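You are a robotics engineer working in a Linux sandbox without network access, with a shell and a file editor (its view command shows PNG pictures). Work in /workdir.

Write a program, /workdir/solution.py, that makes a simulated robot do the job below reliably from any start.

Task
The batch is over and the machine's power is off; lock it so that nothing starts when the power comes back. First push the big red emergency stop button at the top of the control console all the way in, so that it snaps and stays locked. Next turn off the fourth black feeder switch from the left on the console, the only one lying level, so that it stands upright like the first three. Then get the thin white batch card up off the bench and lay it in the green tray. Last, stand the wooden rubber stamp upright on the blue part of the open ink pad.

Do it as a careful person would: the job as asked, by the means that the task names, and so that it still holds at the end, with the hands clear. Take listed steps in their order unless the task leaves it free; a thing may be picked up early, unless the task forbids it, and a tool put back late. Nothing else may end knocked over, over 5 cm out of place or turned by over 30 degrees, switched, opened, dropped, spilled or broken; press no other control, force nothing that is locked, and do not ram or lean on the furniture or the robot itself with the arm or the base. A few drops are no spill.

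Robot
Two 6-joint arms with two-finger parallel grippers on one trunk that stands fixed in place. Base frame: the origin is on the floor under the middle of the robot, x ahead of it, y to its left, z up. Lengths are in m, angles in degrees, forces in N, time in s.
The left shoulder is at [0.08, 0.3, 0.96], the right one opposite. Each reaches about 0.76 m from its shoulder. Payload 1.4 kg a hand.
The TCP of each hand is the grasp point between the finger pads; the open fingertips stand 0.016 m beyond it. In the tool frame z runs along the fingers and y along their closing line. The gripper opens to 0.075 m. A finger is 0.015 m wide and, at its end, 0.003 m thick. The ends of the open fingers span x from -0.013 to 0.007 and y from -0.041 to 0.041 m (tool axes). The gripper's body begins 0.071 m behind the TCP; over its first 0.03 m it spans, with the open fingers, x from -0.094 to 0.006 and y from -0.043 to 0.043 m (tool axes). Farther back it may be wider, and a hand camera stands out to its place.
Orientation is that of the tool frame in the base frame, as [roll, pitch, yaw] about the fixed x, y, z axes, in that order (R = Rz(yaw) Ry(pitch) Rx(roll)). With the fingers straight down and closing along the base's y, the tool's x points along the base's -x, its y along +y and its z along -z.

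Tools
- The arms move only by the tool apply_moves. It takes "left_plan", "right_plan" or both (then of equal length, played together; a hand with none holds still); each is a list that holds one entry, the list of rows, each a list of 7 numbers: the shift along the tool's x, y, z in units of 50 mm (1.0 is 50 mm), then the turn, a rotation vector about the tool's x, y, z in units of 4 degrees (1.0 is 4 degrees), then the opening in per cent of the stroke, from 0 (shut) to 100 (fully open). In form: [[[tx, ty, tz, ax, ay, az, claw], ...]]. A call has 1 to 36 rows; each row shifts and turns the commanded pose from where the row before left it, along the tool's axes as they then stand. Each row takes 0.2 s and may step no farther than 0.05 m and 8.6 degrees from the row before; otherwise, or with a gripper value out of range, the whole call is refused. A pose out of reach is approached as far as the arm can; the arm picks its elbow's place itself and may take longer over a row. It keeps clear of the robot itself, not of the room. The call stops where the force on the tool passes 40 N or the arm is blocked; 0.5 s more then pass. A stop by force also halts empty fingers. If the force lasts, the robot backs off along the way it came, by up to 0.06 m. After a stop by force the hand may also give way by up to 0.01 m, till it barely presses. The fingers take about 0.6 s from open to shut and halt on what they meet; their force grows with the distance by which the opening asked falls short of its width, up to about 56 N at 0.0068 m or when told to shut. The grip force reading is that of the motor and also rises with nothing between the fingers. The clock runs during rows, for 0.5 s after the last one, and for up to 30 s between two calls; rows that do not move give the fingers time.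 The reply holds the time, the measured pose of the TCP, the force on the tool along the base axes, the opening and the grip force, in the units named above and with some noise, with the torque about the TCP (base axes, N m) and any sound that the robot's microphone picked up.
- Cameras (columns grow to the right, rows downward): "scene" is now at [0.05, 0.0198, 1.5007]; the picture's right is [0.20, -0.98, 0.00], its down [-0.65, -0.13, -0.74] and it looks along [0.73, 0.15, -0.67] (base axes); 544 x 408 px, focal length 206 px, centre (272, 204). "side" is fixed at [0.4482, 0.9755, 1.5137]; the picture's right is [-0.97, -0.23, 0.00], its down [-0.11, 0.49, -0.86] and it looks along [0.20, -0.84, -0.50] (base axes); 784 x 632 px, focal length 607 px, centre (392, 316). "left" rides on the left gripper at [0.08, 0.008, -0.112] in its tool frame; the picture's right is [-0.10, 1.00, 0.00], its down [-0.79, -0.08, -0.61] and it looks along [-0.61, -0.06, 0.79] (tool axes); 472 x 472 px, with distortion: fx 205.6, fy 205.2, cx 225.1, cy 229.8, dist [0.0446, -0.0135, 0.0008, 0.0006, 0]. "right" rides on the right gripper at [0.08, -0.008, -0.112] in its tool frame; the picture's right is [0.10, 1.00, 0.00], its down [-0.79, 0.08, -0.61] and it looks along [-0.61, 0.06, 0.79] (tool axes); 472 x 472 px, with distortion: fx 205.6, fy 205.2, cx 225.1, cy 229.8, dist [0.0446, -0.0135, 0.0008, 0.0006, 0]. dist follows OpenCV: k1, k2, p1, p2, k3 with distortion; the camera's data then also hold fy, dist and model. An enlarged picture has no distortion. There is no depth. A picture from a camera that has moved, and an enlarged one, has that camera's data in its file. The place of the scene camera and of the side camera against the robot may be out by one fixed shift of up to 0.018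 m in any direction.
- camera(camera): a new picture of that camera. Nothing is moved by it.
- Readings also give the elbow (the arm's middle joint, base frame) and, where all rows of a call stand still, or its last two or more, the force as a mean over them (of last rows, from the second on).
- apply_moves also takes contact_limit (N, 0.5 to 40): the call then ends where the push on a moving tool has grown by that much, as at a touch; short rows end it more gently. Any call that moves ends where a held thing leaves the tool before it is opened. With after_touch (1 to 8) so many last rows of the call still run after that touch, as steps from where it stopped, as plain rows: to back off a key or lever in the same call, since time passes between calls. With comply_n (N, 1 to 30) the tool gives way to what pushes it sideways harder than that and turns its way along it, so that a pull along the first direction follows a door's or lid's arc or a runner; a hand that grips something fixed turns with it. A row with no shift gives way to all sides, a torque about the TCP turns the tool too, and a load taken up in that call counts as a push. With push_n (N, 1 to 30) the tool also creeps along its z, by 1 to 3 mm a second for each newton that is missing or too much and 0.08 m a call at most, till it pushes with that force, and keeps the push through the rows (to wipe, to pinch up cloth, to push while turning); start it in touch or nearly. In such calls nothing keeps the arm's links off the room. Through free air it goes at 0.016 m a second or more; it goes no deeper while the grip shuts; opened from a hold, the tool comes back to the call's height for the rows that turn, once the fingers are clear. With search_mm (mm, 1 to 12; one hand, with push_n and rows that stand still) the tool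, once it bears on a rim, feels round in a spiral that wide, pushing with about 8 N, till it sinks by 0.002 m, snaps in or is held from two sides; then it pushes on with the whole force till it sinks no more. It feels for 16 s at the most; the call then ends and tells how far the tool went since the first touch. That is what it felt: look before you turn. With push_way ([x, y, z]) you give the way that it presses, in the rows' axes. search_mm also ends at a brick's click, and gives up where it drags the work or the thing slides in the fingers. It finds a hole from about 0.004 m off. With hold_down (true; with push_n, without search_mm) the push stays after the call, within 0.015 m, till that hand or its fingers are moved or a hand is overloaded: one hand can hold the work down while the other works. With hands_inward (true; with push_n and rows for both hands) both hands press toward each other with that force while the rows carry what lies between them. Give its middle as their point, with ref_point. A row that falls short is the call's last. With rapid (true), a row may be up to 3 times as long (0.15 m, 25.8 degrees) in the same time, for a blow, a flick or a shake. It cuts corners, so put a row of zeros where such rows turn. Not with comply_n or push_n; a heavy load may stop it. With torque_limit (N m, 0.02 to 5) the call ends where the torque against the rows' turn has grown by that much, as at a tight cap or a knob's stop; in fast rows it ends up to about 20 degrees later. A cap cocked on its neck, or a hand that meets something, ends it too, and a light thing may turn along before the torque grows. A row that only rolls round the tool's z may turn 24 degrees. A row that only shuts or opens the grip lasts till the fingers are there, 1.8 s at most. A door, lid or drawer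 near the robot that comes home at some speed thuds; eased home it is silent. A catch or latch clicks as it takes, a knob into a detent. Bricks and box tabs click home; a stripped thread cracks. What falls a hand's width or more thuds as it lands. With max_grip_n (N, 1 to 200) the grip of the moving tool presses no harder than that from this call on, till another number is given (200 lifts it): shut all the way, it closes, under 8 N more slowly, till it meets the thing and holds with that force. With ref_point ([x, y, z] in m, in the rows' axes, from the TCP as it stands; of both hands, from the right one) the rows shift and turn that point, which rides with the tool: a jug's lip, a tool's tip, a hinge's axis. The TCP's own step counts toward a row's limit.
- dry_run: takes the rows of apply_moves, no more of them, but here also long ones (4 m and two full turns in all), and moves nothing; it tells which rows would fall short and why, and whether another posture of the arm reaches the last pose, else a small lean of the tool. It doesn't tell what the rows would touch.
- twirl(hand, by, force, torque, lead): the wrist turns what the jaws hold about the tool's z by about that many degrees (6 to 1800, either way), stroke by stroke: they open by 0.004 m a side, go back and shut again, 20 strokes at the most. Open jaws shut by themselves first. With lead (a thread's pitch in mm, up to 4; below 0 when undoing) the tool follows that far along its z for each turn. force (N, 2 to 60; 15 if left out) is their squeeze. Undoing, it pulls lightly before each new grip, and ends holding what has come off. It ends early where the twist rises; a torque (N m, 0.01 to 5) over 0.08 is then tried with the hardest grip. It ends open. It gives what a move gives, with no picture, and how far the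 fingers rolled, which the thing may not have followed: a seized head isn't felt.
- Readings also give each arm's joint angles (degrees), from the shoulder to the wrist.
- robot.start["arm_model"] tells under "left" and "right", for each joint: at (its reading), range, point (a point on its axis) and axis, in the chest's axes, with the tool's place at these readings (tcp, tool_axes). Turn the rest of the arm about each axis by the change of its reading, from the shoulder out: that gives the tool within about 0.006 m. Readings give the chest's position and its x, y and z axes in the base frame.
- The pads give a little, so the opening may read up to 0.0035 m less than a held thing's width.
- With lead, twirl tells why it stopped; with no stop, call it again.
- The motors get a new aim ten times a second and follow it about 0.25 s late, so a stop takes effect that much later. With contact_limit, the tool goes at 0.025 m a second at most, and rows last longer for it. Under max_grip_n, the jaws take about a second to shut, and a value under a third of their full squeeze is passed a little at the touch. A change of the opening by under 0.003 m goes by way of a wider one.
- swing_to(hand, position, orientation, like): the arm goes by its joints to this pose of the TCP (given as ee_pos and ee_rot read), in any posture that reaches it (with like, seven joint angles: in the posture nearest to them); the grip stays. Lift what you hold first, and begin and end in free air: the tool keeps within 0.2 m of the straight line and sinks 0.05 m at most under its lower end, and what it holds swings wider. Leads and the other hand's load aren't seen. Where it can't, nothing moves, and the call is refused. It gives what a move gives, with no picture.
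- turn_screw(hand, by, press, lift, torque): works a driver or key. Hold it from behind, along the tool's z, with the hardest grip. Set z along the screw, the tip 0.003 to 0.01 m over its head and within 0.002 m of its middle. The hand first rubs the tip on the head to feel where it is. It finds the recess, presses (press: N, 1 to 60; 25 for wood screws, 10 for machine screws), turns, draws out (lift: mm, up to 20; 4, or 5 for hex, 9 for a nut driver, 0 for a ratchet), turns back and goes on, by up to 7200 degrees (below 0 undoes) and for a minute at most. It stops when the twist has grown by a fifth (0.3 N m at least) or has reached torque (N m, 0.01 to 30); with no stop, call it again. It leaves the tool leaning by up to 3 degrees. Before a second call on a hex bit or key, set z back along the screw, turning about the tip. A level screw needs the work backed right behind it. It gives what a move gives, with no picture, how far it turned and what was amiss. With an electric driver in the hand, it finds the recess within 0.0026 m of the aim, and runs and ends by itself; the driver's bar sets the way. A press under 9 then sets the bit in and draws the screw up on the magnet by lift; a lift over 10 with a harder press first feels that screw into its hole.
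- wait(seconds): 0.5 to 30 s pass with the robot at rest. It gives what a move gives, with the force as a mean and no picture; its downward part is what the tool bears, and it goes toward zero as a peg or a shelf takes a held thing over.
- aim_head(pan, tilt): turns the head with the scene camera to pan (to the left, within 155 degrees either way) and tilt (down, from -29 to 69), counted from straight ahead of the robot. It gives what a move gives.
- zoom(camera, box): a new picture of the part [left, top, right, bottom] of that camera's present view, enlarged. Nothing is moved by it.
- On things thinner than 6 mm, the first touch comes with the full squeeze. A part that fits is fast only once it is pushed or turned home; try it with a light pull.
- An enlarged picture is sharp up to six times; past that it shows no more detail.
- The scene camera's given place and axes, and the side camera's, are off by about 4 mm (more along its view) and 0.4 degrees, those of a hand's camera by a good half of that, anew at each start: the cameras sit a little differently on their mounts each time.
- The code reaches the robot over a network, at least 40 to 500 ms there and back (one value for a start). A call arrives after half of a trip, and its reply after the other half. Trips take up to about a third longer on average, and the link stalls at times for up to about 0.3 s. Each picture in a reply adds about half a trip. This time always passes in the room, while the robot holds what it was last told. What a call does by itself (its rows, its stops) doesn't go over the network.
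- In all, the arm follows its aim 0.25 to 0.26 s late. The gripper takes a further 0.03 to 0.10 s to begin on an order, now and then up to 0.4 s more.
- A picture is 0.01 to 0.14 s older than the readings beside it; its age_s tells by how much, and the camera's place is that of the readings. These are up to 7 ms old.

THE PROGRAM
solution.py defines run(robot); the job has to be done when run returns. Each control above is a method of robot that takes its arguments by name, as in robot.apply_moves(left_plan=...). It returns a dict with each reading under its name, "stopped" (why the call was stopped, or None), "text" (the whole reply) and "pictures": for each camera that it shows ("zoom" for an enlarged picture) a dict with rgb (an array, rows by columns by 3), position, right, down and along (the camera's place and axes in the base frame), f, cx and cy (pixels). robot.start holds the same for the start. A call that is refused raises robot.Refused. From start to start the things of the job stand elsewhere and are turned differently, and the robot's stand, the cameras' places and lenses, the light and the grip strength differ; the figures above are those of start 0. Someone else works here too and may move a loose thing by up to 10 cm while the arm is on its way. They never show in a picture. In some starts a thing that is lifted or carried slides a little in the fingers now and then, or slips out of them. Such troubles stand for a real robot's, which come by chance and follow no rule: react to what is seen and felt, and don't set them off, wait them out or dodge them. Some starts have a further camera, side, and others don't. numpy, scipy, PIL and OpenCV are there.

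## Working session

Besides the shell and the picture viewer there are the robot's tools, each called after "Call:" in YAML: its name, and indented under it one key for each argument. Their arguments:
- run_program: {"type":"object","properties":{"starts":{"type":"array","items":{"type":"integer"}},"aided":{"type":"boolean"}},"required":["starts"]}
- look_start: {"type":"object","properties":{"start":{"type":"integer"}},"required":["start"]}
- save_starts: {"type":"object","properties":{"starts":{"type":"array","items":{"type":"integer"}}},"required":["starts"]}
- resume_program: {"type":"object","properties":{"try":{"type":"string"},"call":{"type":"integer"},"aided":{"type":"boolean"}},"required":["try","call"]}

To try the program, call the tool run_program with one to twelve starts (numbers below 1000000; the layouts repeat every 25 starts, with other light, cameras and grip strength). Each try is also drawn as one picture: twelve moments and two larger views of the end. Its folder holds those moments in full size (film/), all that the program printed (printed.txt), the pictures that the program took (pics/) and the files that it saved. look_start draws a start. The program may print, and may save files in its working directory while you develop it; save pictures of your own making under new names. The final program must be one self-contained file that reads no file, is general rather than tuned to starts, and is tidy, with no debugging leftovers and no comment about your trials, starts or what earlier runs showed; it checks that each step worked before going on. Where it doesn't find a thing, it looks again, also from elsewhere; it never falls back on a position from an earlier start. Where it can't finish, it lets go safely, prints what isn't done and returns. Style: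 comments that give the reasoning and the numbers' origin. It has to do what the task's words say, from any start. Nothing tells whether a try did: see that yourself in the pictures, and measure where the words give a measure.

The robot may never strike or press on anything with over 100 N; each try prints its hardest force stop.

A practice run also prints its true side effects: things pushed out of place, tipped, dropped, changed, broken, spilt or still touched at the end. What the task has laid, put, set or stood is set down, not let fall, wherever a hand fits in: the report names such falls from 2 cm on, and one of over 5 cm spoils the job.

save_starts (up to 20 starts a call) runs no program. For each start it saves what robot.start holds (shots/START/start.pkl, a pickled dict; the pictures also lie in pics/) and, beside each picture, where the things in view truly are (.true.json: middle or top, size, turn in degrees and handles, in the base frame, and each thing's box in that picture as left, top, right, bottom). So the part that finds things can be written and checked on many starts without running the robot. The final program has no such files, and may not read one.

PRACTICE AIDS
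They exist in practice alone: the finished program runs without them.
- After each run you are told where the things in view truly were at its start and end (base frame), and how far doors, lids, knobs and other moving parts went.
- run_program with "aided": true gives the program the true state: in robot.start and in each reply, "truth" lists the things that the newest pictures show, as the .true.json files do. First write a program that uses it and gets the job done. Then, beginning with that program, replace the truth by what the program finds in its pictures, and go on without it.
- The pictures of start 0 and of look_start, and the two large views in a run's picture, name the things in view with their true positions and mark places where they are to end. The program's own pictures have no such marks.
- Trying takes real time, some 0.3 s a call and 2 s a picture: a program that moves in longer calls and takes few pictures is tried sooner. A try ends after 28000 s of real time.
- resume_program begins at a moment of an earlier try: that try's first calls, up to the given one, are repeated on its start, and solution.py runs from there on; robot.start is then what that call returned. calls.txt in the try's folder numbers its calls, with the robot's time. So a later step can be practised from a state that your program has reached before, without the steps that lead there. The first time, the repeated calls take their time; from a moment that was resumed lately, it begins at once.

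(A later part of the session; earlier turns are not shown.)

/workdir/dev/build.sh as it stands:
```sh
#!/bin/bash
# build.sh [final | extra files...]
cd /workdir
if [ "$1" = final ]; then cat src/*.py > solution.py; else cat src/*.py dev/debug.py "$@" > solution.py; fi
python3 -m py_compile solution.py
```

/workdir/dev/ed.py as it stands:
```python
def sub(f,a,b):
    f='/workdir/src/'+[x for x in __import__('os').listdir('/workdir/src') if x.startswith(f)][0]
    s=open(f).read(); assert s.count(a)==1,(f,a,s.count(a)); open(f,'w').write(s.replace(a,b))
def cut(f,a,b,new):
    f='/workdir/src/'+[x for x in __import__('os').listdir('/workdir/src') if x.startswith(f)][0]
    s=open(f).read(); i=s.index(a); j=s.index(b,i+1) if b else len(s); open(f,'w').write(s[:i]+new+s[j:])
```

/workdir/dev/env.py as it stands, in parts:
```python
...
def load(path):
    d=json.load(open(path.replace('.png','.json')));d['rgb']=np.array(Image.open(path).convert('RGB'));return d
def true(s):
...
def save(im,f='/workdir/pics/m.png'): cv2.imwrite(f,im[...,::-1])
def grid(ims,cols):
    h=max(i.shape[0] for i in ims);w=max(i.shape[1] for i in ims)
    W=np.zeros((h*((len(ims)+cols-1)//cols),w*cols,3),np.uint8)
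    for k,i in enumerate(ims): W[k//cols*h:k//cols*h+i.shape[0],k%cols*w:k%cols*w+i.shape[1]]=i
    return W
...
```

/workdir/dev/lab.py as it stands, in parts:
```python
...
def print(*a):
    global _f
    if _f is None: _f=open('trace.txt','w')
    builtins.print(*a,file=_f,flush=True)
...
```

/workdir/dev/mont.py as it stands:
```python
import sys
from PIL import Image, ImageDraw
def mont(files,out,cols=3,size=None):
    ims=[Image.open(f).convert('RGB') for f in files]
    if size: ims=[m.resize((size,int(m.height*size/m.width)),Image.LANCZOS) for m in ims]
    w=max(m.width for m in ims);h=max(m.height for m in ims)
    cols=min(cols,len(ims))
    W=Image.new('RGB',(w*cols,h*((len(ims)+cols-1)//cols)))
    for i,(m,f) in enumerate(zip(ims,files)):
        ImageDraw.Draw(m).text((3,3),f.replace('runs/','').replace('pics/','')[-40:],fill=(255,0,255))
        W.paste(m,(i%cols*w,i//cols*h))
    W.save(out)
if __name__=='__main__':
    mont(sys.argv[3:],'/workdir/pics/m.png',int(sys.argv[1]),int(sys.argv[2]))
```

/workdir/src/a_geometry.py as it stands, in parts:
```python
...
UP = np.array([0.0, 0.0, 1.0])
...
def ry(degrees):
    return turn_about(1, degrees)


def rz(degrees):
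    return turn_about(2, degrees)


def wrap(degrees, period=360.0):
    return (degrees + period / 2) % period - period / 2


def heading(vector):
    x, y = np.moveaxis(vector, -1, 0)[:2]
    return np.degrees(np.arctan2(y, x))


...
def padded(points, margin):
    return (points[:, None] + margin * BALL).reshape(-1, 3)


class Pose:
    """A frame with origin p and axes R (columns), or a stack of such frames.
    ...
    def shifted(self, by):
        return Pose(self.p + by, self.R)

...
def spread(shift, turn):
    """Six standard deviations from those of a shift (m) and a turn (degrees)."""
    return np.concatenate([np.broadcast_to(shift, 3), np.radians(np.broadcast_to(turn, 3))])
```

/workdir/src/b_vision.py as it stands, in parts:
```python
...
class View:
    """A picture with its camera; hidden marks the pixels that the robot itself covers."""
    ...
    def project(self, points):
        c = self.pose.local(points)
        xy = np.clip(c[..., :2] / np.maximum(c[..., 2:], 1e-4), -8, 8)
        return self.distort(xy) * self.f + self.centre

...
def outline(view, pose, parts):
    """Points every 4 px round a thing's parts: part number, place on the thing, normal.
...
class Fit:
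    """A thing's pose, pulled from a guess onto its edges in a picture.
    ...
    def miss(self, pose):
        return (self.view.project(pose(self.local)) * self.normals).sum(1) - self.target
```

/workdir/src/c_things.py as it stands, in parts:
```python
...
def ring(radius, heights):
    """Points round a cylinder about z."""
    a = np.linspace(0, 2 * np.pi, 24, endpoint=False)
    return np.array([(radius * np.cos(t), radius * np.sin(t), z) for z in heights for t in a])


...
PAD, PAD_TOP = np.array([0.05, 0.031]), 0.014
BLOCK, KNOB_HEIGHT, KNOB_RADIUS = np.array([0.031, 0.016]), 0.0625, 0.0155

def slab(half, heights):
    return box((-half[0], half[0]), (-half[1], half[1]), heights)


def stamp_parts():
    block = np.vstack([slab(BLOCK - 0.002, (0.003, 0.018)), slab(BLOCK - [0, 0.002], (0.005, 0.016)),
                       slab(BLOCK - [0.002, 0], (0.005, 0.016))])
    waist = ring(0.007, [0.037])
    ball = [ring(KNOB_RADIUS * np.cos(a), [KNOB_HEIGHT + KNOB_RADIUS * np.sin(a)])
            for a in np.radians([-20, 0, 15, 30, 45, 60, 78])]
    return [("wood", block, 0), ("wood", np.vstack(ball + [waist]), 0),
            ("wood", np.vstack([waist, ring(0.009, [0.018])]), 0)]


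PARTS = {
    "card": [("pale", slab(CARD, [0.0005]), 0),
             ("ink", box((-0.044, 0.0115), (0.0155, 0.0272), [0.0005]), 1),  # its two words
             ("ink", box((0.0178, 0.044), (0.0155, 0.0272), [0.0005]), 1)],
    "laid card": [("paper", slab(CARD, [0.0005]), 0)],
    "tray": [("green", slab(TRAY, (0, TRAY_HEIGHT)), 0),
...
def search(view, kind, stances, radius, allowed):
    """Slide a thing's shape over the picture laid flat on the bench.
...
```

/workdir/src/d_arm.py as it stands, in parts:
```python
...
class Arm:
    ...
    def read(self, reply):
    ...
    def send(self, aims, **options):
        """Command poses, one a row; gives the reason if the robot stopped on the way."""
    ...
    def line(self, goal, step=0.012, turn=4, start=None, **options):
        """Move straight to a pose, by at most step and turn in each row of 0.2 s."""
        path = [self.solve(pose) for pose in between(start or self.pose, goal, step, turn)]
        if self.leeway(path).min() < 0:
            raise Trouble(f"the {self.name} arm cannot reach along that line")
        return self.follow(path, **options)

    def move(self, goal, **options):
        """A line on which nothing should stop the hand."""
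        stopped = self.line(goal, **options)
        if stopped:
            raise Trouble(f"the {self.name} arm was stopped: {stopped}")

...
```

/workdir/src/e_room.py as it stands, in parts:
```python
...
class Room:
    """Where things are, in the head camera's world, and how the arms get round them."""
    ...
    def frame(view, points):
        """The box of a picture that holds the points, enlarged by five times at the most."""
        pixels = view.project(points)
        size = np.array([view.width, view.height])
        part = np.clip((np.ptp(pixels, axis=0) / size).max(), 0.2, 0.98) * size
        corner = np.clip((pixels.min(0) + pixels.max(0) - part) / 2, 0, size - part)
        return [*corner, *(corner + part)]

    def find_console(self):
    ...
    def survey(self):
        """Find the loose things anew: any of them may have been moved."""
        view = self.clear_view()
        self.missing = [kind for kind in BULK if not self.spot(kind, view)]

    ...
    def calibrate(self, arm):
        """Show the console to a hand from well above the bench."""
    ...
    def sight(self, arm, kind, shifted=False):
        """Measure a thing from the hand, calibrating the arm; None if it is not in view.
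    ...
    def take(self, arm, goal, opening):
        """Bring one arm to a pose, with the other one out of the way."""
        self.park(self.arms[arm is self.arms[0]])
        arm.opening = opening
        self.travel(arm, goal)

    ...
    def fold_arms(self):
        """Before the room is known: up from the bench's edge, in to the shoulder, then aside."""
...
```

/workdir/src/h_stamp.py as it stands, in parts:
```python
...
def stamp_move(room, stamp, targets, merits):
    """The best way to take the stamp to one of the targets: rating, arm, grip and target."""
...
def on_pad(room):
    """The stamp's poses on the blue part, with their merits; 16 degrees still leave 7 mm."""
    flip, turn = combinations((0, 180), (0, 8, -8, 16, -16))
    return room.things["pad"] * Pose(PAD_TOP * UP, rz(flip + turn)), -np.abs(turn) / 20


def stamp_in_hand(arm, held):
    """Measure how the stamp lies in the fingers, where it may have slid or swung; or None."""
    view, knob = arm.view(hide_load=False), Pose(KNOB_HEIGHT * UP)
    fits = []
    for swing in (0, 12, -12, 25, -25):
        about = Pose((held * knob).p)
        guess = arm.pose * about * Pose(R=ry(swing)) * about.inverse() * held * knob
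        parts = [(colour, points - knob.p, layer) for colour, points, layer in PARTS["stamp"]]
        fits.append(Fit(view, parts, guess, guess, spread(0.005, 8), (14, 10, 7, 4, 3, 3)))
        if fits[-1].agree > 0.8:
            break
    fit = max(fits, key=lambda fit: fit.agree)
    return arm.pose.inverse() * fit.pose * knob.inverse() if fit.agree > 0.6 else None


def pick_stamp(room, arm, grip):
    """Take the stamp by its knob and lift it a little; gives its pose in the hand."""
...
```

```bash
cd /workdir && ls runs/022_start41 | grep -v fit | tr '\n' ' '; cat > dev/odd.sh <<'E'
#!/bin/bash
# anomalies only
for d in "$@"; do
 grep -h -e '!!' -e 'stopped' -e thud -e 'best_turn' -e flatten -e slid -e 'heard: [^c]' $d/trace.txt | grep -v -e '<slide_card' -e 'slide_card<' | sed "s/ p \[.*\] w / w /; s/  */ /g; s/np.float64//g; s|^|$(basename $d | sed s/.*start//): |" | cut -c1-${W:-150}
done
E
chmod +x dev/odd.sh; dev/odd.sh runs/022_*; grep -h stamp_in_hand runs/022_*/trace.txt | sed 's/array//g; s/  */ /g; s/== stamp_in_hand//' | tr '\n' ' '; echo; grep -A12 stamp_in_hand runs/022_start41/trace.txt | cut -c1-170 | sed 's/  */ /g'; grep 'note stamp' runs/022_start41/trace.txt | tail -1;  grep 'note pad' runs/022_start41/trace.txt | tail -2
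```

```text
calls.txt film film.png moves.pkl pics printed.txt solution.py trace.txt 37: !! Trouble the right hand does not find the card where it was
39:  == best_turn ((0.7228961321667161), 20)
40:  81.4 l press<press<push_stop 4 w 0.0 0.0 ['heard: click', 'stopped in row 4 (left hand): the force on the tool passed its limit at 40 N (the read
40:  == best_turn ((2.6489747489112396), 35)
41:  66.3 l press<press<push_stop 4 w 0.0 0.0 ['heard: click', 'stopped in row 4 (left hand): the force on the tool passed its limit at 40 N (the read
42: !! Trouble the right hand does not find the card where it was
47: !! Trouble the left hand does not find the card where it was
  (([0.4, 0.4, 1.2]), ([0.4, 0.4, 0.3]))   (([ 1.5, -0.3, 1.8]), ([ 0.4, -0.5, 0.4]))   (([-4.8, 0.3, 2.4]), ([-0.2, -1.3, -0.3]))   (([-3. , 0.9, 7.1]), ([-1.1, -3.2, 1.1]))   (([-2.4, 0.3, 5. ]), ([-0.5, 0.4, 0.8]))   (([-1. , 1.5, 4.2]), ([ 1.7, -1.7, 1. ]))   (([-3.7, 0.6, 4.4]), ([-0.6, -2.1, -1.1]))   (([-0.8, 0.1, 5. ]), ([-1.1, -1.4, -1.1]))   (([-2.3, -4.2, 6.6]), ([-1.5, -3.4, -2.3]))   (([-4.2, -3.6, 4.2]), ([-0.7, -3.6, -0.9]))   (([-1.8, 1. , 6.5]), ([-2.7, -2.2, -2.2]))   (([ 0.3, -0.8, -2.4]), ([-0.4, 2.9, -1.2])) 
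 == stamp_in_hand (array([-1. , 1.5, 4.2]), array([ 1.7, -1.7, 1. ]))
 == set_down [0.4295 0.2309 0.9535] tool z [ 0.6998 0.2602 -0.6653]
 255.4 l line<move<set_down 3 p [0.4284 0.2306 0.9657] lag [-1. 2. -4.] F [-3. 1. -0.] tq [-0.05, -0.11, -0.04] w 0.03 50.2 
 257.0 l line<move<set_down 5 p [0.4296 0.2304 0.9535] lag [ 0. 2. -3.] F [0. 1. 2.] tq [-0.01, 0.09, -0.06] w 0.03 50.3 
 258.3 l grip<release<set_down 3 p [0.4305 0.2304 0.9537] lag [-1. 2. -3.] F [1. 1. 2.] tq [0.0, 0.09, -0.12] w 0.0619 0.1 
 261.5 l line<release<set_down 13 p [0.4312 0.23 1.0069] lag [-1. 2. 5.] F [ 0. 0. -3.] tq [0.01, -0.04, -0.03] w 0.0619 0.0 
 266.9 l sweep<travel<park 24 p [0.0432 0.5219 1.0316] lag [-1. 1. -6.] F [1. 1. 2.] tq [0.07, 0.06, 0.08] w 0.0619 0.1 
 search card f 225 score 0.48 [ 0.449 -0.0638 0.8801] 132
 search card f 1134 score 0.32 [ 0.449 -0.0638 0.8801] 132
 fit #46 pale agree 0.39 n 61
 search card f 225 score 0.43 [ 0.421 -0.0338 0.8801] 132
 search card f 1120 score 0.33 [ 0.449 -0.0638 0.8801] 132
 fit #47 pale agree 0.35 n 55
   note stamp [0.4244 0.2342 0.8941] 160 console frame [-0.2888  0.2495] 115
   note pad [0.4318 0.2322 0.8801] -32 console frame [-0.285   0.2428] -77
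   note pad [0.4332 0.2321 0.8801] -32 console frame [-0.2841  0.2417] -77
```

```bash
cd /workdir && python3 - <<'E'
import json,glob
T={}
for f in glob.glob('shots/1/pics/*.true.json'):
    for t in json.load(open(f))['things']: T[t['name']+('_top' if 'top' in t else '')]=t
for k in ('rubber stamp','ink pad_top','ink pad','passed tray','index card'): print({a:b for a,b in T[k].items() if a!='box'})
E
for s in 36 38 39 41 43 44 46; do grep -A2 'fit.*blue' runs/022_start$s/trace.txt | grep -A1 surprise | cut -c1-130 | tr '\n' ' ' | sed 's/  */ /g'; grep -A1 'fit.*wood' runs/022_start$s/trace.txt | grep surprise | tr '\n' ' '| sed 's/  */ /g'; echo; done
n=$(grep -B1 stamp_in_hand runs/022_start41/trace.txt | grep -o '#[0-9]*' | tr -d '#'); python3 dev/mont.py 3 420 runs/022_start41/fit$((n-2)).jpg runs/022_start41/fit$((n-1)).jpg runs/022_start41/fit$n.jpg
```

```text
{'name': 'rubber stamp', 'centre': [0.476, 0.25, 0.919], 'size': [0.062, 0.032, 0.078], 'yaw': 121.0, 'tilt': 0, 'foot_top_z': [0.88, 0.958], 'handles': [[0.476, 0.25, 0.941]]}
{'name': 'ink pad', 'top': [0.569, 0.435, 0.894], 'size': [0.096, 0.058], 'yaw': -174.0}
{'name': 'ink pad', 'centre': [0.573, 0.399, 0.888], 'size': [0.11, 0.144, 0.016], 'yaw': -174.0, 'tilt': 0, 'foot_top_z': [0.88, 0.896]}
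{'name': 'passed tray', 'centre': [0.545, 0.098, 0.9], 'size': [0.173, 0.126, 0.04], 'yaw': -5.0, 'tilt': 0, 'foot_top_z': [0.88, 0.92]}
{'name': 'index card', 'centre': [0.349, 0.188, 0.88], 'size': [0.127, 0.076, 0.001], 'yaw': 121.0, 'tilt': 0, 'foot_top_z': [0.88, 0.881]}
 surprise 0.9 [-6.2 -0.2 4.3] [ 0.5 -0.4 -0.7] learn agree 0.95 n 56 tool moved [ 3.9 0.2 -4.3] [-0.3 0. 0. ] left [-2.1 -0.3 0.1] [ 0.2 -0.3 -0.6] err [ 0.4 0.2 -0.5 -  surprise 0.8 [ 3.4 4.4 -0.4] [-0.1 -0.5 -3.3] surprise 0.4 [1.4 1.3 0.7] [-0. -0.2 -0.8] 
 surprise 0.3 [-2.2 1.9 1. ] [-1.3 0.7 -0.1] learn agree 0.98 n 64 tool moved [ 0.7 -2.4 -0.8] [ 0.8 -0.6 -0.6] left [-0.2 0.7 0.1] [-0.5 0.1 -0.6] err [ 1.5 -0.8 -0.2  surprise 0.5 [ 2.8 3.5 -4.4] [0.6 0.6 1.1] surprise 0.1 [-0.4 -0.3 0.1] [ 0.3 -0.2 0.4] 
 surprise 0.2 [ 0.6 -1.6 4.9] [ 1. 0.7 -0. ] learn agree 0.97 n 61 tool moved [-1.3 2.1 -4.9] [-0.5 -0.2 0.2] left [-0.1 -0.3 -0.1] [0.5 0.4 0.2] err [ 0.2 -0.1 0.5 3.3  surprise 0.8 [3.4 0.2 5.7] [-0.5 -0.7 -4.5] surprise 0.1 [-0.1 -0. 0.4] [ 0.3 -0.5 0.3] 
 surprise 0.5 [-3.9 1. 2.9] [ 0.6 -0.2 -0.5] learn agree 0.98 n 57 tool moved [ 2.4 0.2 -2.8] [-0.4 0. 0.2] left [-1.5 0.1 0.1] [ 0.2 -0.2 -0.3] err [-0.1 0.8 -0.7  surprise 0.8 [ 4.6 -0.4 -7.1] [0.1 0. 2.6] surprise 0.5 [-1.9 0.5 2.4] [-0.1 -0.1 -1.4] 
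 surprise 0.9 [-5.1 5. 3.5] [-0.3 0.5 0.3] learn agree 0.98 n 62 tool moved [ 3.1 -4.4 -3. ] [ 0.2 -0.1 -0.6] left [-1.9 0.7 0.5] [-0.2 0.4 -0.2] err [ 0.9 0.1 -0.4  surprise 1.2 [ 2.8 -0.2 2.4] [-1.2 -0.8 -6.9] surprise 0.5 [1. 2.4 0.8] [-1. -0.6 1. ] 
 surprise 0.4 [-1.8 0.9 3.8] [ 0.5 0. -0.1] learn agree 0.97 n 56 tool moved [ 0.7 -0.5 -3.4] [-0.2 0.2 0. ] left [-1.4 -0. 0.5] [ 0.3 0.2 -0.1] err [ 0.9 -0.8 0.4 -  surprise 0.5 [ 3.1 -1.9 1. ] [-0.6 -0.8 0.4] surprise 0.6 [-0.7 -3. -0.3] [-0.3 -0.8 0.1] 
 surprise 1.2 [-4.3 -8.7 0.6] [ 0.8 -0.5 0. ] learn agree 0.95 n 55 tool moved [ 2.5 7.8 -1.1] [-0.1 -0.2 0.6] left [-0.7 -1.1 -0.5] [ 0.7 -0.7 0.6] err [-0.1 -0.2 -0.1 -  surprise 0.7 [ 4.1 3.4 -3.8] [ 0.2 -0.3 -3.4] surprise 0.4 [1.1 2.1 0.1] [-0.9 -0.6 0.3] 
```

View /workdir/pics/m.png

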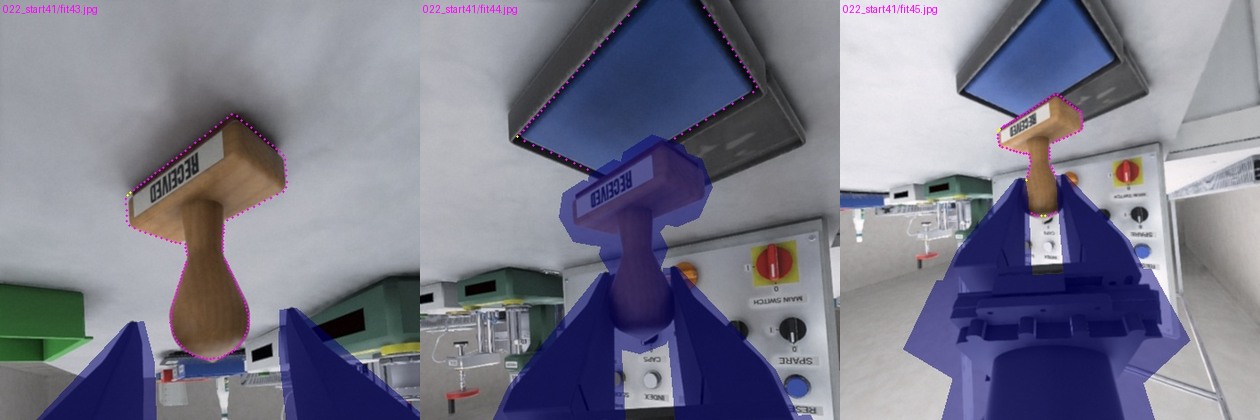

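```bash
cd /workdir && cat > dev/bias.py <<'E'
exec(open('dev/env.py').read())
import re
D={k:[] for k in ('card','tray','pad','stamp')}
for d in sys.argv[1:]:
    s=int(d.split('start')[1]);t=true(s);first={}
    for l in open(d+'/trace.txt'):
        m=re.search(r'note (\w+) \[(.*?)\] (-?\d+) console frame \[(.*?)\] (-?\d+)',l)
        if m and m[1] not in first: first[m[1]]=(np.array(m[2].split(),float),np.array(m[4].split(),float),float(m[3]))
    errs={k:first[k][0]-t[k].p for k in D}
    mean=errs['card']
    for k in D:
        v=t[k].p-[0.05,0,0];a=heading(v);e=(errs[k]-mean*(k!='card'))@rz(a)
        D[k].append([*e*1000,wrap(first[k][2]-t[k].yaw,180)])
for k,v in D.items(): print(k,np.mean(v,0).round(1),np.std(v,0).round(1))
E
python3 dev/bias.py runs/02[12]_*; n=$(ls runs/022_start41/pics | grep -c png); ls runs/022_start41/pics | grep png | head -12 | tr '\n' ' '
```

```text
card [ 0.6 -2.8  0.7 -0.2] [7.  7.4 2.7 0.4]
tray [ 1.1  0.1  0.  -0.1] [1.3 0.9 0.  0.4]
pad [-1.8 -0.3  0.  -0. ] [0.9 1.2 0.  0.5]
stamp [-1.5 -0.4  0.  -1. ] [0.9 1.  0.  3.2]
000_left.png 000_right.png 000_scene.png 000_side.png 009_scene.png 011_scene.png 012_zoom.png 013_scene.png 014_zoom.png 015_zoom.png 016_zoom.png 017_zoom.png 
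```

```bash
cd /workdir && cat > dev/st1.py <<'E'
exec(open('dev/env.py').read())
from scipy.optimize import least_squares
views=[]
for d in sorted(glob.glob('runs/022_*')):
    tr=open(d+'/trace.txt').read()
    fs=sorted(glob.glob(d+'/pics/*_zoom.png'))
    hand=[f for f in fs if load(f)['f']<600 and np.array(load(f)['rgb']).shape[0]==472]
    for f in hand[-3:-1]:
        v=View(load(f));t=true(int(d.split('start')[1]))['stamp']
        sc,g=search(v,'stamp',[Pose(t.p,rz(a)) for a in range(0,180,10)],0.06,lambda p:np.ones(p.shape[:-1],bool))
        fit=Fit(v,PARTS['stamp'],g,g,spread(0.03,5))
        fit=Fit(v,PARTS['stamp'],fit.pose,fit.pose,spread(0.05,10))
        if fit.agree>0.8: views.append((v,fit.pose))
print(len(views));pickle.dump(views,open('/tmp/sv.pkl','wb'))
ims=[]
for v,p in views[1:12:2]:
    k,l,n=outline(v,p,PARTS['stamp']);uv=v.project(p(l));c=uv.mean(0);S=2
    im=cv2.resize(v.rgb,None,fx=S,fy=S,interpolation=cv2.INTER_CUBIC)
    for u in uv: cv2.circle(im,tuple(np.round((u+0.5)*S-0.5).astype(int)),1,(0,0,255),-1)
    x,y=(c*S).astype(int);ims.append(im[max(y-300,0):y+330,max(x-200,0):x+200])
save(grid(ims[:3],3))
E
python3 dev/st1.py
```

```text
17
```

View /workdir/pics/m.png

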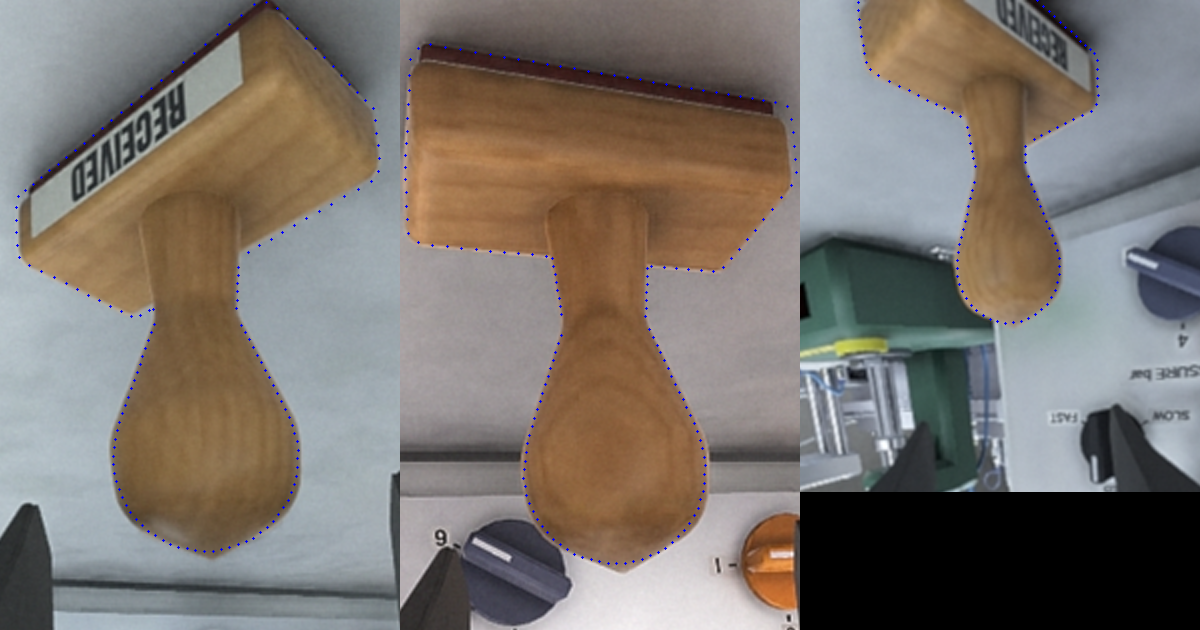

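```bash
cd /workdir && cat > dev/st2.py <<'E'
exec(open('dev/env.py').read())
views=pickle.load(open('/tmp/sv.pkl','rb'))
def parts(p):
    rub,z0,z1,bev,cor,R,waist,wz,foot,H=np.array(p)/1000
    block=np.vstack([slab(BLOCK-rub,[0.0005]),slab(BLOCK-bev,[z1]),slab(BLOCK-[0,cor],(z0,z1-bev)),slab(BLOCK-[cor,0],(z0,z1-bev))])
    w=ring(waist,[wz]);ball=[ring(R*np.cos(a),[H+R*np.sin(a)]) for a in np.radians([-20,0,15,30,45,60])]+[[0,0,0.078]]
    return [("wood",block,0),("wood",np.vstack(ball+[w]),0),("wood",np.vstack([w,ring(foot,[z1])]),0)]
def cost(P,upd=False):
    c=[];d=[]
    for i,(v,pose) in enumerate(views):
        f=Fit(v,P,pose,pose,spread(0.05,10),(5,4,4))
        m=f.miss(f.pose);c.append(np.mean(np.where(np.abs(m)<1e-9,1,1-1/(1+m**2))*1.0) if 0 else 1-np.mean(f.close/(1+m**2)));d.append(np.linalg.norm(f.pose.p-v.pose.p)/np.linalg.norm(pose.p-v.pose.p))
    return np.mean(c),np.mean(d)
print('old',cost(PARTS['stamp']))
p=np.array([3,5,18,3,2.5,15.5,7,37,9,62]);best=cost(parts(p));print(best)
for step in (1,1,0.5,0.5):
    for k in range(len(p)):
        for sgn in (1,-1):
            q=p.copy();q[k]+=sgn*step*(0.4 if k in(5,6) else 1);c=cost(parts(q))
            if c[0]<best[0]: p,best=q,c;break
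    print(p,best)
E
time python3 dev/st2.py
```

```text
old (np.float64(0.39741652052510473), np.float64(1.0000501817014706))
(np.float64(0.36044206850023386), np.float64(0.9983980013008623))
[ 4.   6.  18.   4.   3.5 15.5  6.6 36.   8.  62. ] (np.float64(0.30393781654824475), np.float64(0.9895248883014977))
[ 3.   7.  18.   4.   3.5 15.5  6.6 36.   8.  62. ] (np.float64(0.2746010624642037), np.float64(0.9933458845009961))
[ 3.   7.5 18.   4.   3.5 15.7  6.6 36.   8.5 61.5] (np.float64(0.26311599195231083), np.float64(0.9916630868027709))
[ 3.   7.5 18.   4.   3.5 15.7  6.6 36.   8.5 61.5] (np.float64(0.26311599195231083), np.float64(0.9916630868027709))
real	0m13.795s
user	0m13.746s
sys	0m0.094s
```

```bash
cd /workdir && cat > /tmp/e7.py <<'E'
exec(open('/workdir/dev/ed.py').read())
cut('c','def stamp_parts():','PARTS = {','''def stamp_parts():
    """The rounded block with its rubber, the pear-shaped knob, and the neck between them."""
    block = np.vstack([slab(BLOCK - 0.003, [0.0005]), slab(BLOCK - 0.004, [0.018]),
                       slab(BLOCK - [0, 0.0035], (0.0075, 0.014)),
                       slab(BLOCK - [0.0035, 0], (0.0075, 0.014))])
    waist = ring(0.0066, [0.036])
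    ball = [ring(KNOB_RADIUS * np.cos(a), [KNOB_HEIGHT + KNOB_RADIUS * np.sin(a)])
            for a in np.radians([-20, 0, 15, 30, 45, 60])]
    return [("wood", block, 0), ("wood", np.vstack(ball + [waist, 0.078 * UP]), 0),
            ("wood", np.vstack([waist, ring(0.0085, [0.018])]), 0)]


''')
sub('c','0.0625, 0.0155','0.0615, 0.0157')
sub('h','''    view, knob = arm.view(hide_load=False), Pose(KNOB_HEIGHT * UP)
''','''    around = Room.frame(arm.view(), padded(arm.pose(arm.load[:, :3]), 0.03))
    view, knob = arm.view(around, hide_load=False), Pose(KNOB_HEIGHT * UP)
''')
E
python3 /tmp/e7.py; cat > dev/x1.py <<'E'
def run(robot):
    room = Room(robot); room.fold_arms(); room.find_console(); room.survey()
    rating, arm, grip, target = stamp_move(room, room.things["stamp"], *on_pad(room))
    room.calibrate(arm)
    held = pick_stamp(room, arm, grip)
    T('   == in hand', stamp_in_hand(arm, held) is not None)
    arm.move(arm.pose.shifted(0.02 * UP))
    for n in (1, 1, 1, 1, 1, 1):
        r = arm.send([arm.aim.shifted(0.03 * UP), arm.aim.shifted(0.09 * UP), arm.aim, arm.aim] * 2, max_grip_n=n, rapid=True)
        print(repr(r), arm.width)
        if r: break
    print([l for l in arm.reply['text'].split('\n') if not l.startswith(('t:', 'left_', 'right_', 'chest', 'head'))])
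E
dev/build.sh dev/x1.py
```

```text
(no output)
```

Call:
run_program:
  starts: [1]
  aided: true

```text
start 1: the program ran to its end; ended at 50 s after 35 calls; force stops 0; side effects: stamp is still touched; picture: runs/023_start1/film.png
truly, at the start (base frame, m): emergency stop middle [0.738, 0.22, 1.175], slid to 0.0 (shut 0.0, open 0.008); end cap feeder switch middle [0.757, 0.317, 1.015], turned to 90.0 degrees (shut 0.0, open 90.0); index card middle [0.349, 0.188, 0.88], turned 121.0 degrees; passed tray middle [0.545, 0.098, 0.9], turned -5.0 degrees; rubber stamp middle [0.476, 0.25, 0.919], turned 121.0 degrees; ink pad top [0.569, 0.435, 0.894], turned -174.0 degrees; kitchen scale tare button middle [0.564, -0.515, 0.899], slid to -0.0 (shut 0.0, open 0.002); ink pad middle [0.573, 0.399, 0.888], turned -174.0 degrees; kitchen scale middle [0.65, -0.46, 0.889], turned -90.0 degrees
truly, at the end (base frame, m): emergency stop middle [0.738, 0.22, 1.175], slid to 0.0 (shut 0.0, open 0.008); end cap feeder switch middle [0.757, 0.317, 1.015], turned to 90.0 degrees (shut 0.0, open 90.0); index card middle [0.349, 0.188, 0.88], turned 121.0 degrees; passed tray middle [0.545, 0.098, 0.9], turned -5.0 degrees; rubber stamp middle [0.472, 0.25, 0.965], turned 121.0 degrees; ink pad top [0.569, 0.435, 0.894], turned -174.0 degrees; ink pad middle [0.573, 0.399, 0.888], turned -174.0 degrees; tools drawer middle [0.531, 0.22, 0.766], slid to 0.0 (shut 0.0, open 0.4); feed rate knob middle [0.758, 0.22, 1.015], turned to 0.0 degrees (shut -120.0, open 120.0); pressure regulator middle [0.758, 0.26, 0.932], turned to 120.0 degrees (shut -120.0, open 120.0); left press button middle [0.712, 0.066, 0.945], slid to -0.0 (shut 0.0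, open 0.004); slides button middle [0.762, 0.251, 1.085], slid to -0.0 (shut 0.0, open 0.004); clear button middle [0.762, 0.185, 1.085], slid to -0.0 (shut 0.0, open 0.004); index button middle [0.762, 0.317, 1.085], slid to -0.0 (shut 0.0, open 0.004); valve body feeder switch middle [0.757, 0.383, 1.015], turned to 0.0 degrees (shut 0.0, open 90.0); air shut-off valve middle [0.758, 0.38, 0.932], turned to 90.0 degrees (shut 0.0, open 90.0)
truly, parts that move: emergency stop slides from 0 (shut) to 8 (open) mm: 0 at the start, 0 to 0 on the way, 0 at the end; end cap feeder switch turns from 0 (shut) to 90 (open) degrees: 90 at the start, 90 to 90 on the way, 90 at the end; kitchen scale tare button slides from 0 (shut) to 2 (open) mm: -0 at the start, -0 to -0 on the way, -0 at the end; valve body feeder switch turns from 0 (shut) to 90 (open) degrees: 0 at the start, 0 to 0 on the way, 0 at the end; index button slides from 0 (shut) to 4 (open) mm: -0 at the start, -0 to -0 on the way, -0 at the end; stop button slides from 0 (shut) to 4 (open) mm: -0 at the start, -0 to -0 on the way, -0 at the end; slides button slides from 0 (shut) to 4 (open) mm: -0 at the start, -0 to -0 on the way, -0 at the end; main housing feeder switch turns from 0 (shut) to 90 (open) degrees: 0 at the start, 0 to 0 on the way, 0 at the end
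None 0.0304
None 0.0304
None 0.0304
None 0.0304
None 0.0304
None 0.0304
["left joints allow a turn about the tool's z of: [70.0, -170.0]"]
```

```bash
cd /workdir && cat > dev/x1.py <<'E'
def run(robot):
    room = Room(robot); room.fold_arms(); room.find_console(); room.survey()
    rating, arm, grip, target = stamp_move(room, room.things["stamp"], *on_pad(room))
    room.calibrate(arm)
    tray = room.things['tray']
    grip = tray * Pose([0, 0.057, 0.036], ry(140))
    if grip.R[0, 2] < 0: grip = tray * Pose([0, 0.057, 0.036], rz(180) @ ry(140))
    room.take(arm, grip.shifted(0.06 * UP), 0.04)
    room.sight(arm, 'tray')
    arm.line(grip); arm.grip(0, max_grip_n=20)
    arm.line(grip.shifted(0.05 * UP)); print(arm.width)
    for n in (1, 1, 1, 1):
        r = arm.send([arm.aim.shifted(0.03 * UP), arm.aim.shifted(0.12 * UP), arm.aim, arm.aim] * 3, max_grip_n=n, rapid=True)
        print(repr(r), arm.width)
        if r: break
    print([l for l in arm.reply['text'].split('\n') if not l.startswith(('t:', 'left_', 'right_', 'chest', 'head', 'truth'))])
E
dev/build.sh dev/x1.py; grep -h 'grip<pinch_card' runs/022_*/trace.txt | sed 's/.* w / /' | cut -c1-14 | tr '\n' ';'
```

```text
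 0.0 51.4 {'ma; 0.0 20.8 {'ma; 0.0003 15.4 {; 0.0 46.2 {'ma; 0.0 43.2 {'ma; 0.0 43.3 {'ma; 0.0008 5.1 {'; 0.0007 5.6 {'; 0.0 24.0 {'ma; 0.0 38.4 {'ma; 0.0 52.1 {'ma; 0.0 52.8 {'ma; 0.0003 14.7 {;
```

Call:
run_program:
  starts: [1]
  aided: true

```text
start 1: the program ran to its end; ended at 44 s after 26 calls; force stops 0; side effects: none; picture: runs/024_start1/film.png
truly, at the start (base frame, m): emergency stop middle [0.738, 0.22, 1.175], slid to 0.0 (shut 0.0, open 0.008); end cap feeder switch middle [0.757, 0.317, 1.015], turned to 90.0 degrees (shut 0.0, open 90.0); index card middle [0.349, 0.188, 0.88], turned 121.0 degrees; passed tray middle [0.545, 0.098, 0.9], turned -5.0 degrees; rubber stamp middle [0.476, 0.25, 0.919], turned 121.0 degrees; ink pad top [0.569, 0.435, 0.894], turned -174.0 degrees; kitchen scale tare button middle [0.564, -0.515, 0.899], slid to -0.0 (shut 0.0, open 0.002); ink pad middle [0.573, 0.399, 0.888], turned -174.0 degrees; kitchen scale middle [0.65, -0.46, 0.889], turned -90.0 degrees
truly, at the end (base frame, m): emergency stop middle [0.738, 0.22, 1.175], slid to 0.0 (shut 0.0, open 0.008); end cap feeder switch middle [0.757, 0.317, 1.015], turned to 90.0 degrees (shut 0.0, open 90.0); index card middle [0.349, 0.188, 0.88], turned 121.0 degrees; passed tray middle [0.546, 0.111, 0.9], turned -5.0 degrees; rubber stamp middle [0.476, 0.25, 0.919], turned 121.0 degrees; ink pad top [0.569, 0.435, 0.894], turned -174.0 degrees; left press button middle [0.712, 0.066, 0.945], slid to -0.0 (shut 0.0, open 0.004); tools drawer middle [0.531, 0.22, 0.766], slid to 0.0 (shut 0.0, open 0.4); feed rate knob middle [0.758, 0.22, 1.015], turned to 0.0 degrees (shut -120.0, open 120.0); pressure regulator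 middle [0.758, 0.26, 0.932], turned to 120.0 degrees (shut -120.0, open 120.0); clear button middle [0.762, 0.185, 1.085], slid to -0.0 (shut 0.0, open 0.004); slides button middle [0.762, 0.251, 1.085], slid to -0.0 (shut 0.0, open 0.004); ink pad middle [0.573, 0.399, 0.888], turned -174.0 degrees; right press button middle [0.712, -0.066, 0.945], slid to -0.0 (shut 0.0, open 0.004); press ram middle [0.77, 0.0, 1.045], slid to -0.0 (shut 0.0, open 0.06); index button middle [0.762, 0.317, 1.085], slid to -0.0 (shut 0.0, open 0.004)
truly, parts that move: emergency stop slides from 0 (shut) to 8 (open) mm: 0 at the start, 0 to 0 on the way, 0 at the end; end cap feeder switch turns from 0 (shut) to 90 (open) degrees: 90 at the start, 90 to 90 on the way, 90 at the end; kitchen scale tare button slides from 0 (shut) to 2 (open) mm: -0 at the start, -0 to -0 on the way, -0 at the end; index button slides from 0 (shut) to 4 (open) mm: -0 at the start, -0 to -0 on the way, -0 at the end; valve body feeder switch turns from 0 (shut) to 90 (open) degrees: 0 at the start, 0 to 0 on the way, 0 at the end; stop button slides from 0 (shut) to 4 (open) mm: -0 at the start, -0 to -0 on the way, -0 at the end; slides button slides from 0 (shut) to 4 (open) mm: -0 at the start, -0 to -0 on the way, -0 at the end; main housing feeder switch turns from 0 (shut) to 90 (open) degrees: 0 at the start, 0 to 0 on the way, 0 at the end
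0.0091
None 0.0091
None 0.0091
'stopped in row 12 (left hand): the held thing left the tool; the commanded pose is now the measured one' 0.0
["left joints allow a turn about the tool's z of: [130.0, -110.0]", 'stopped in row 12 (left hand): the held thing left the tool; the commanded pose is now the measured one']
```

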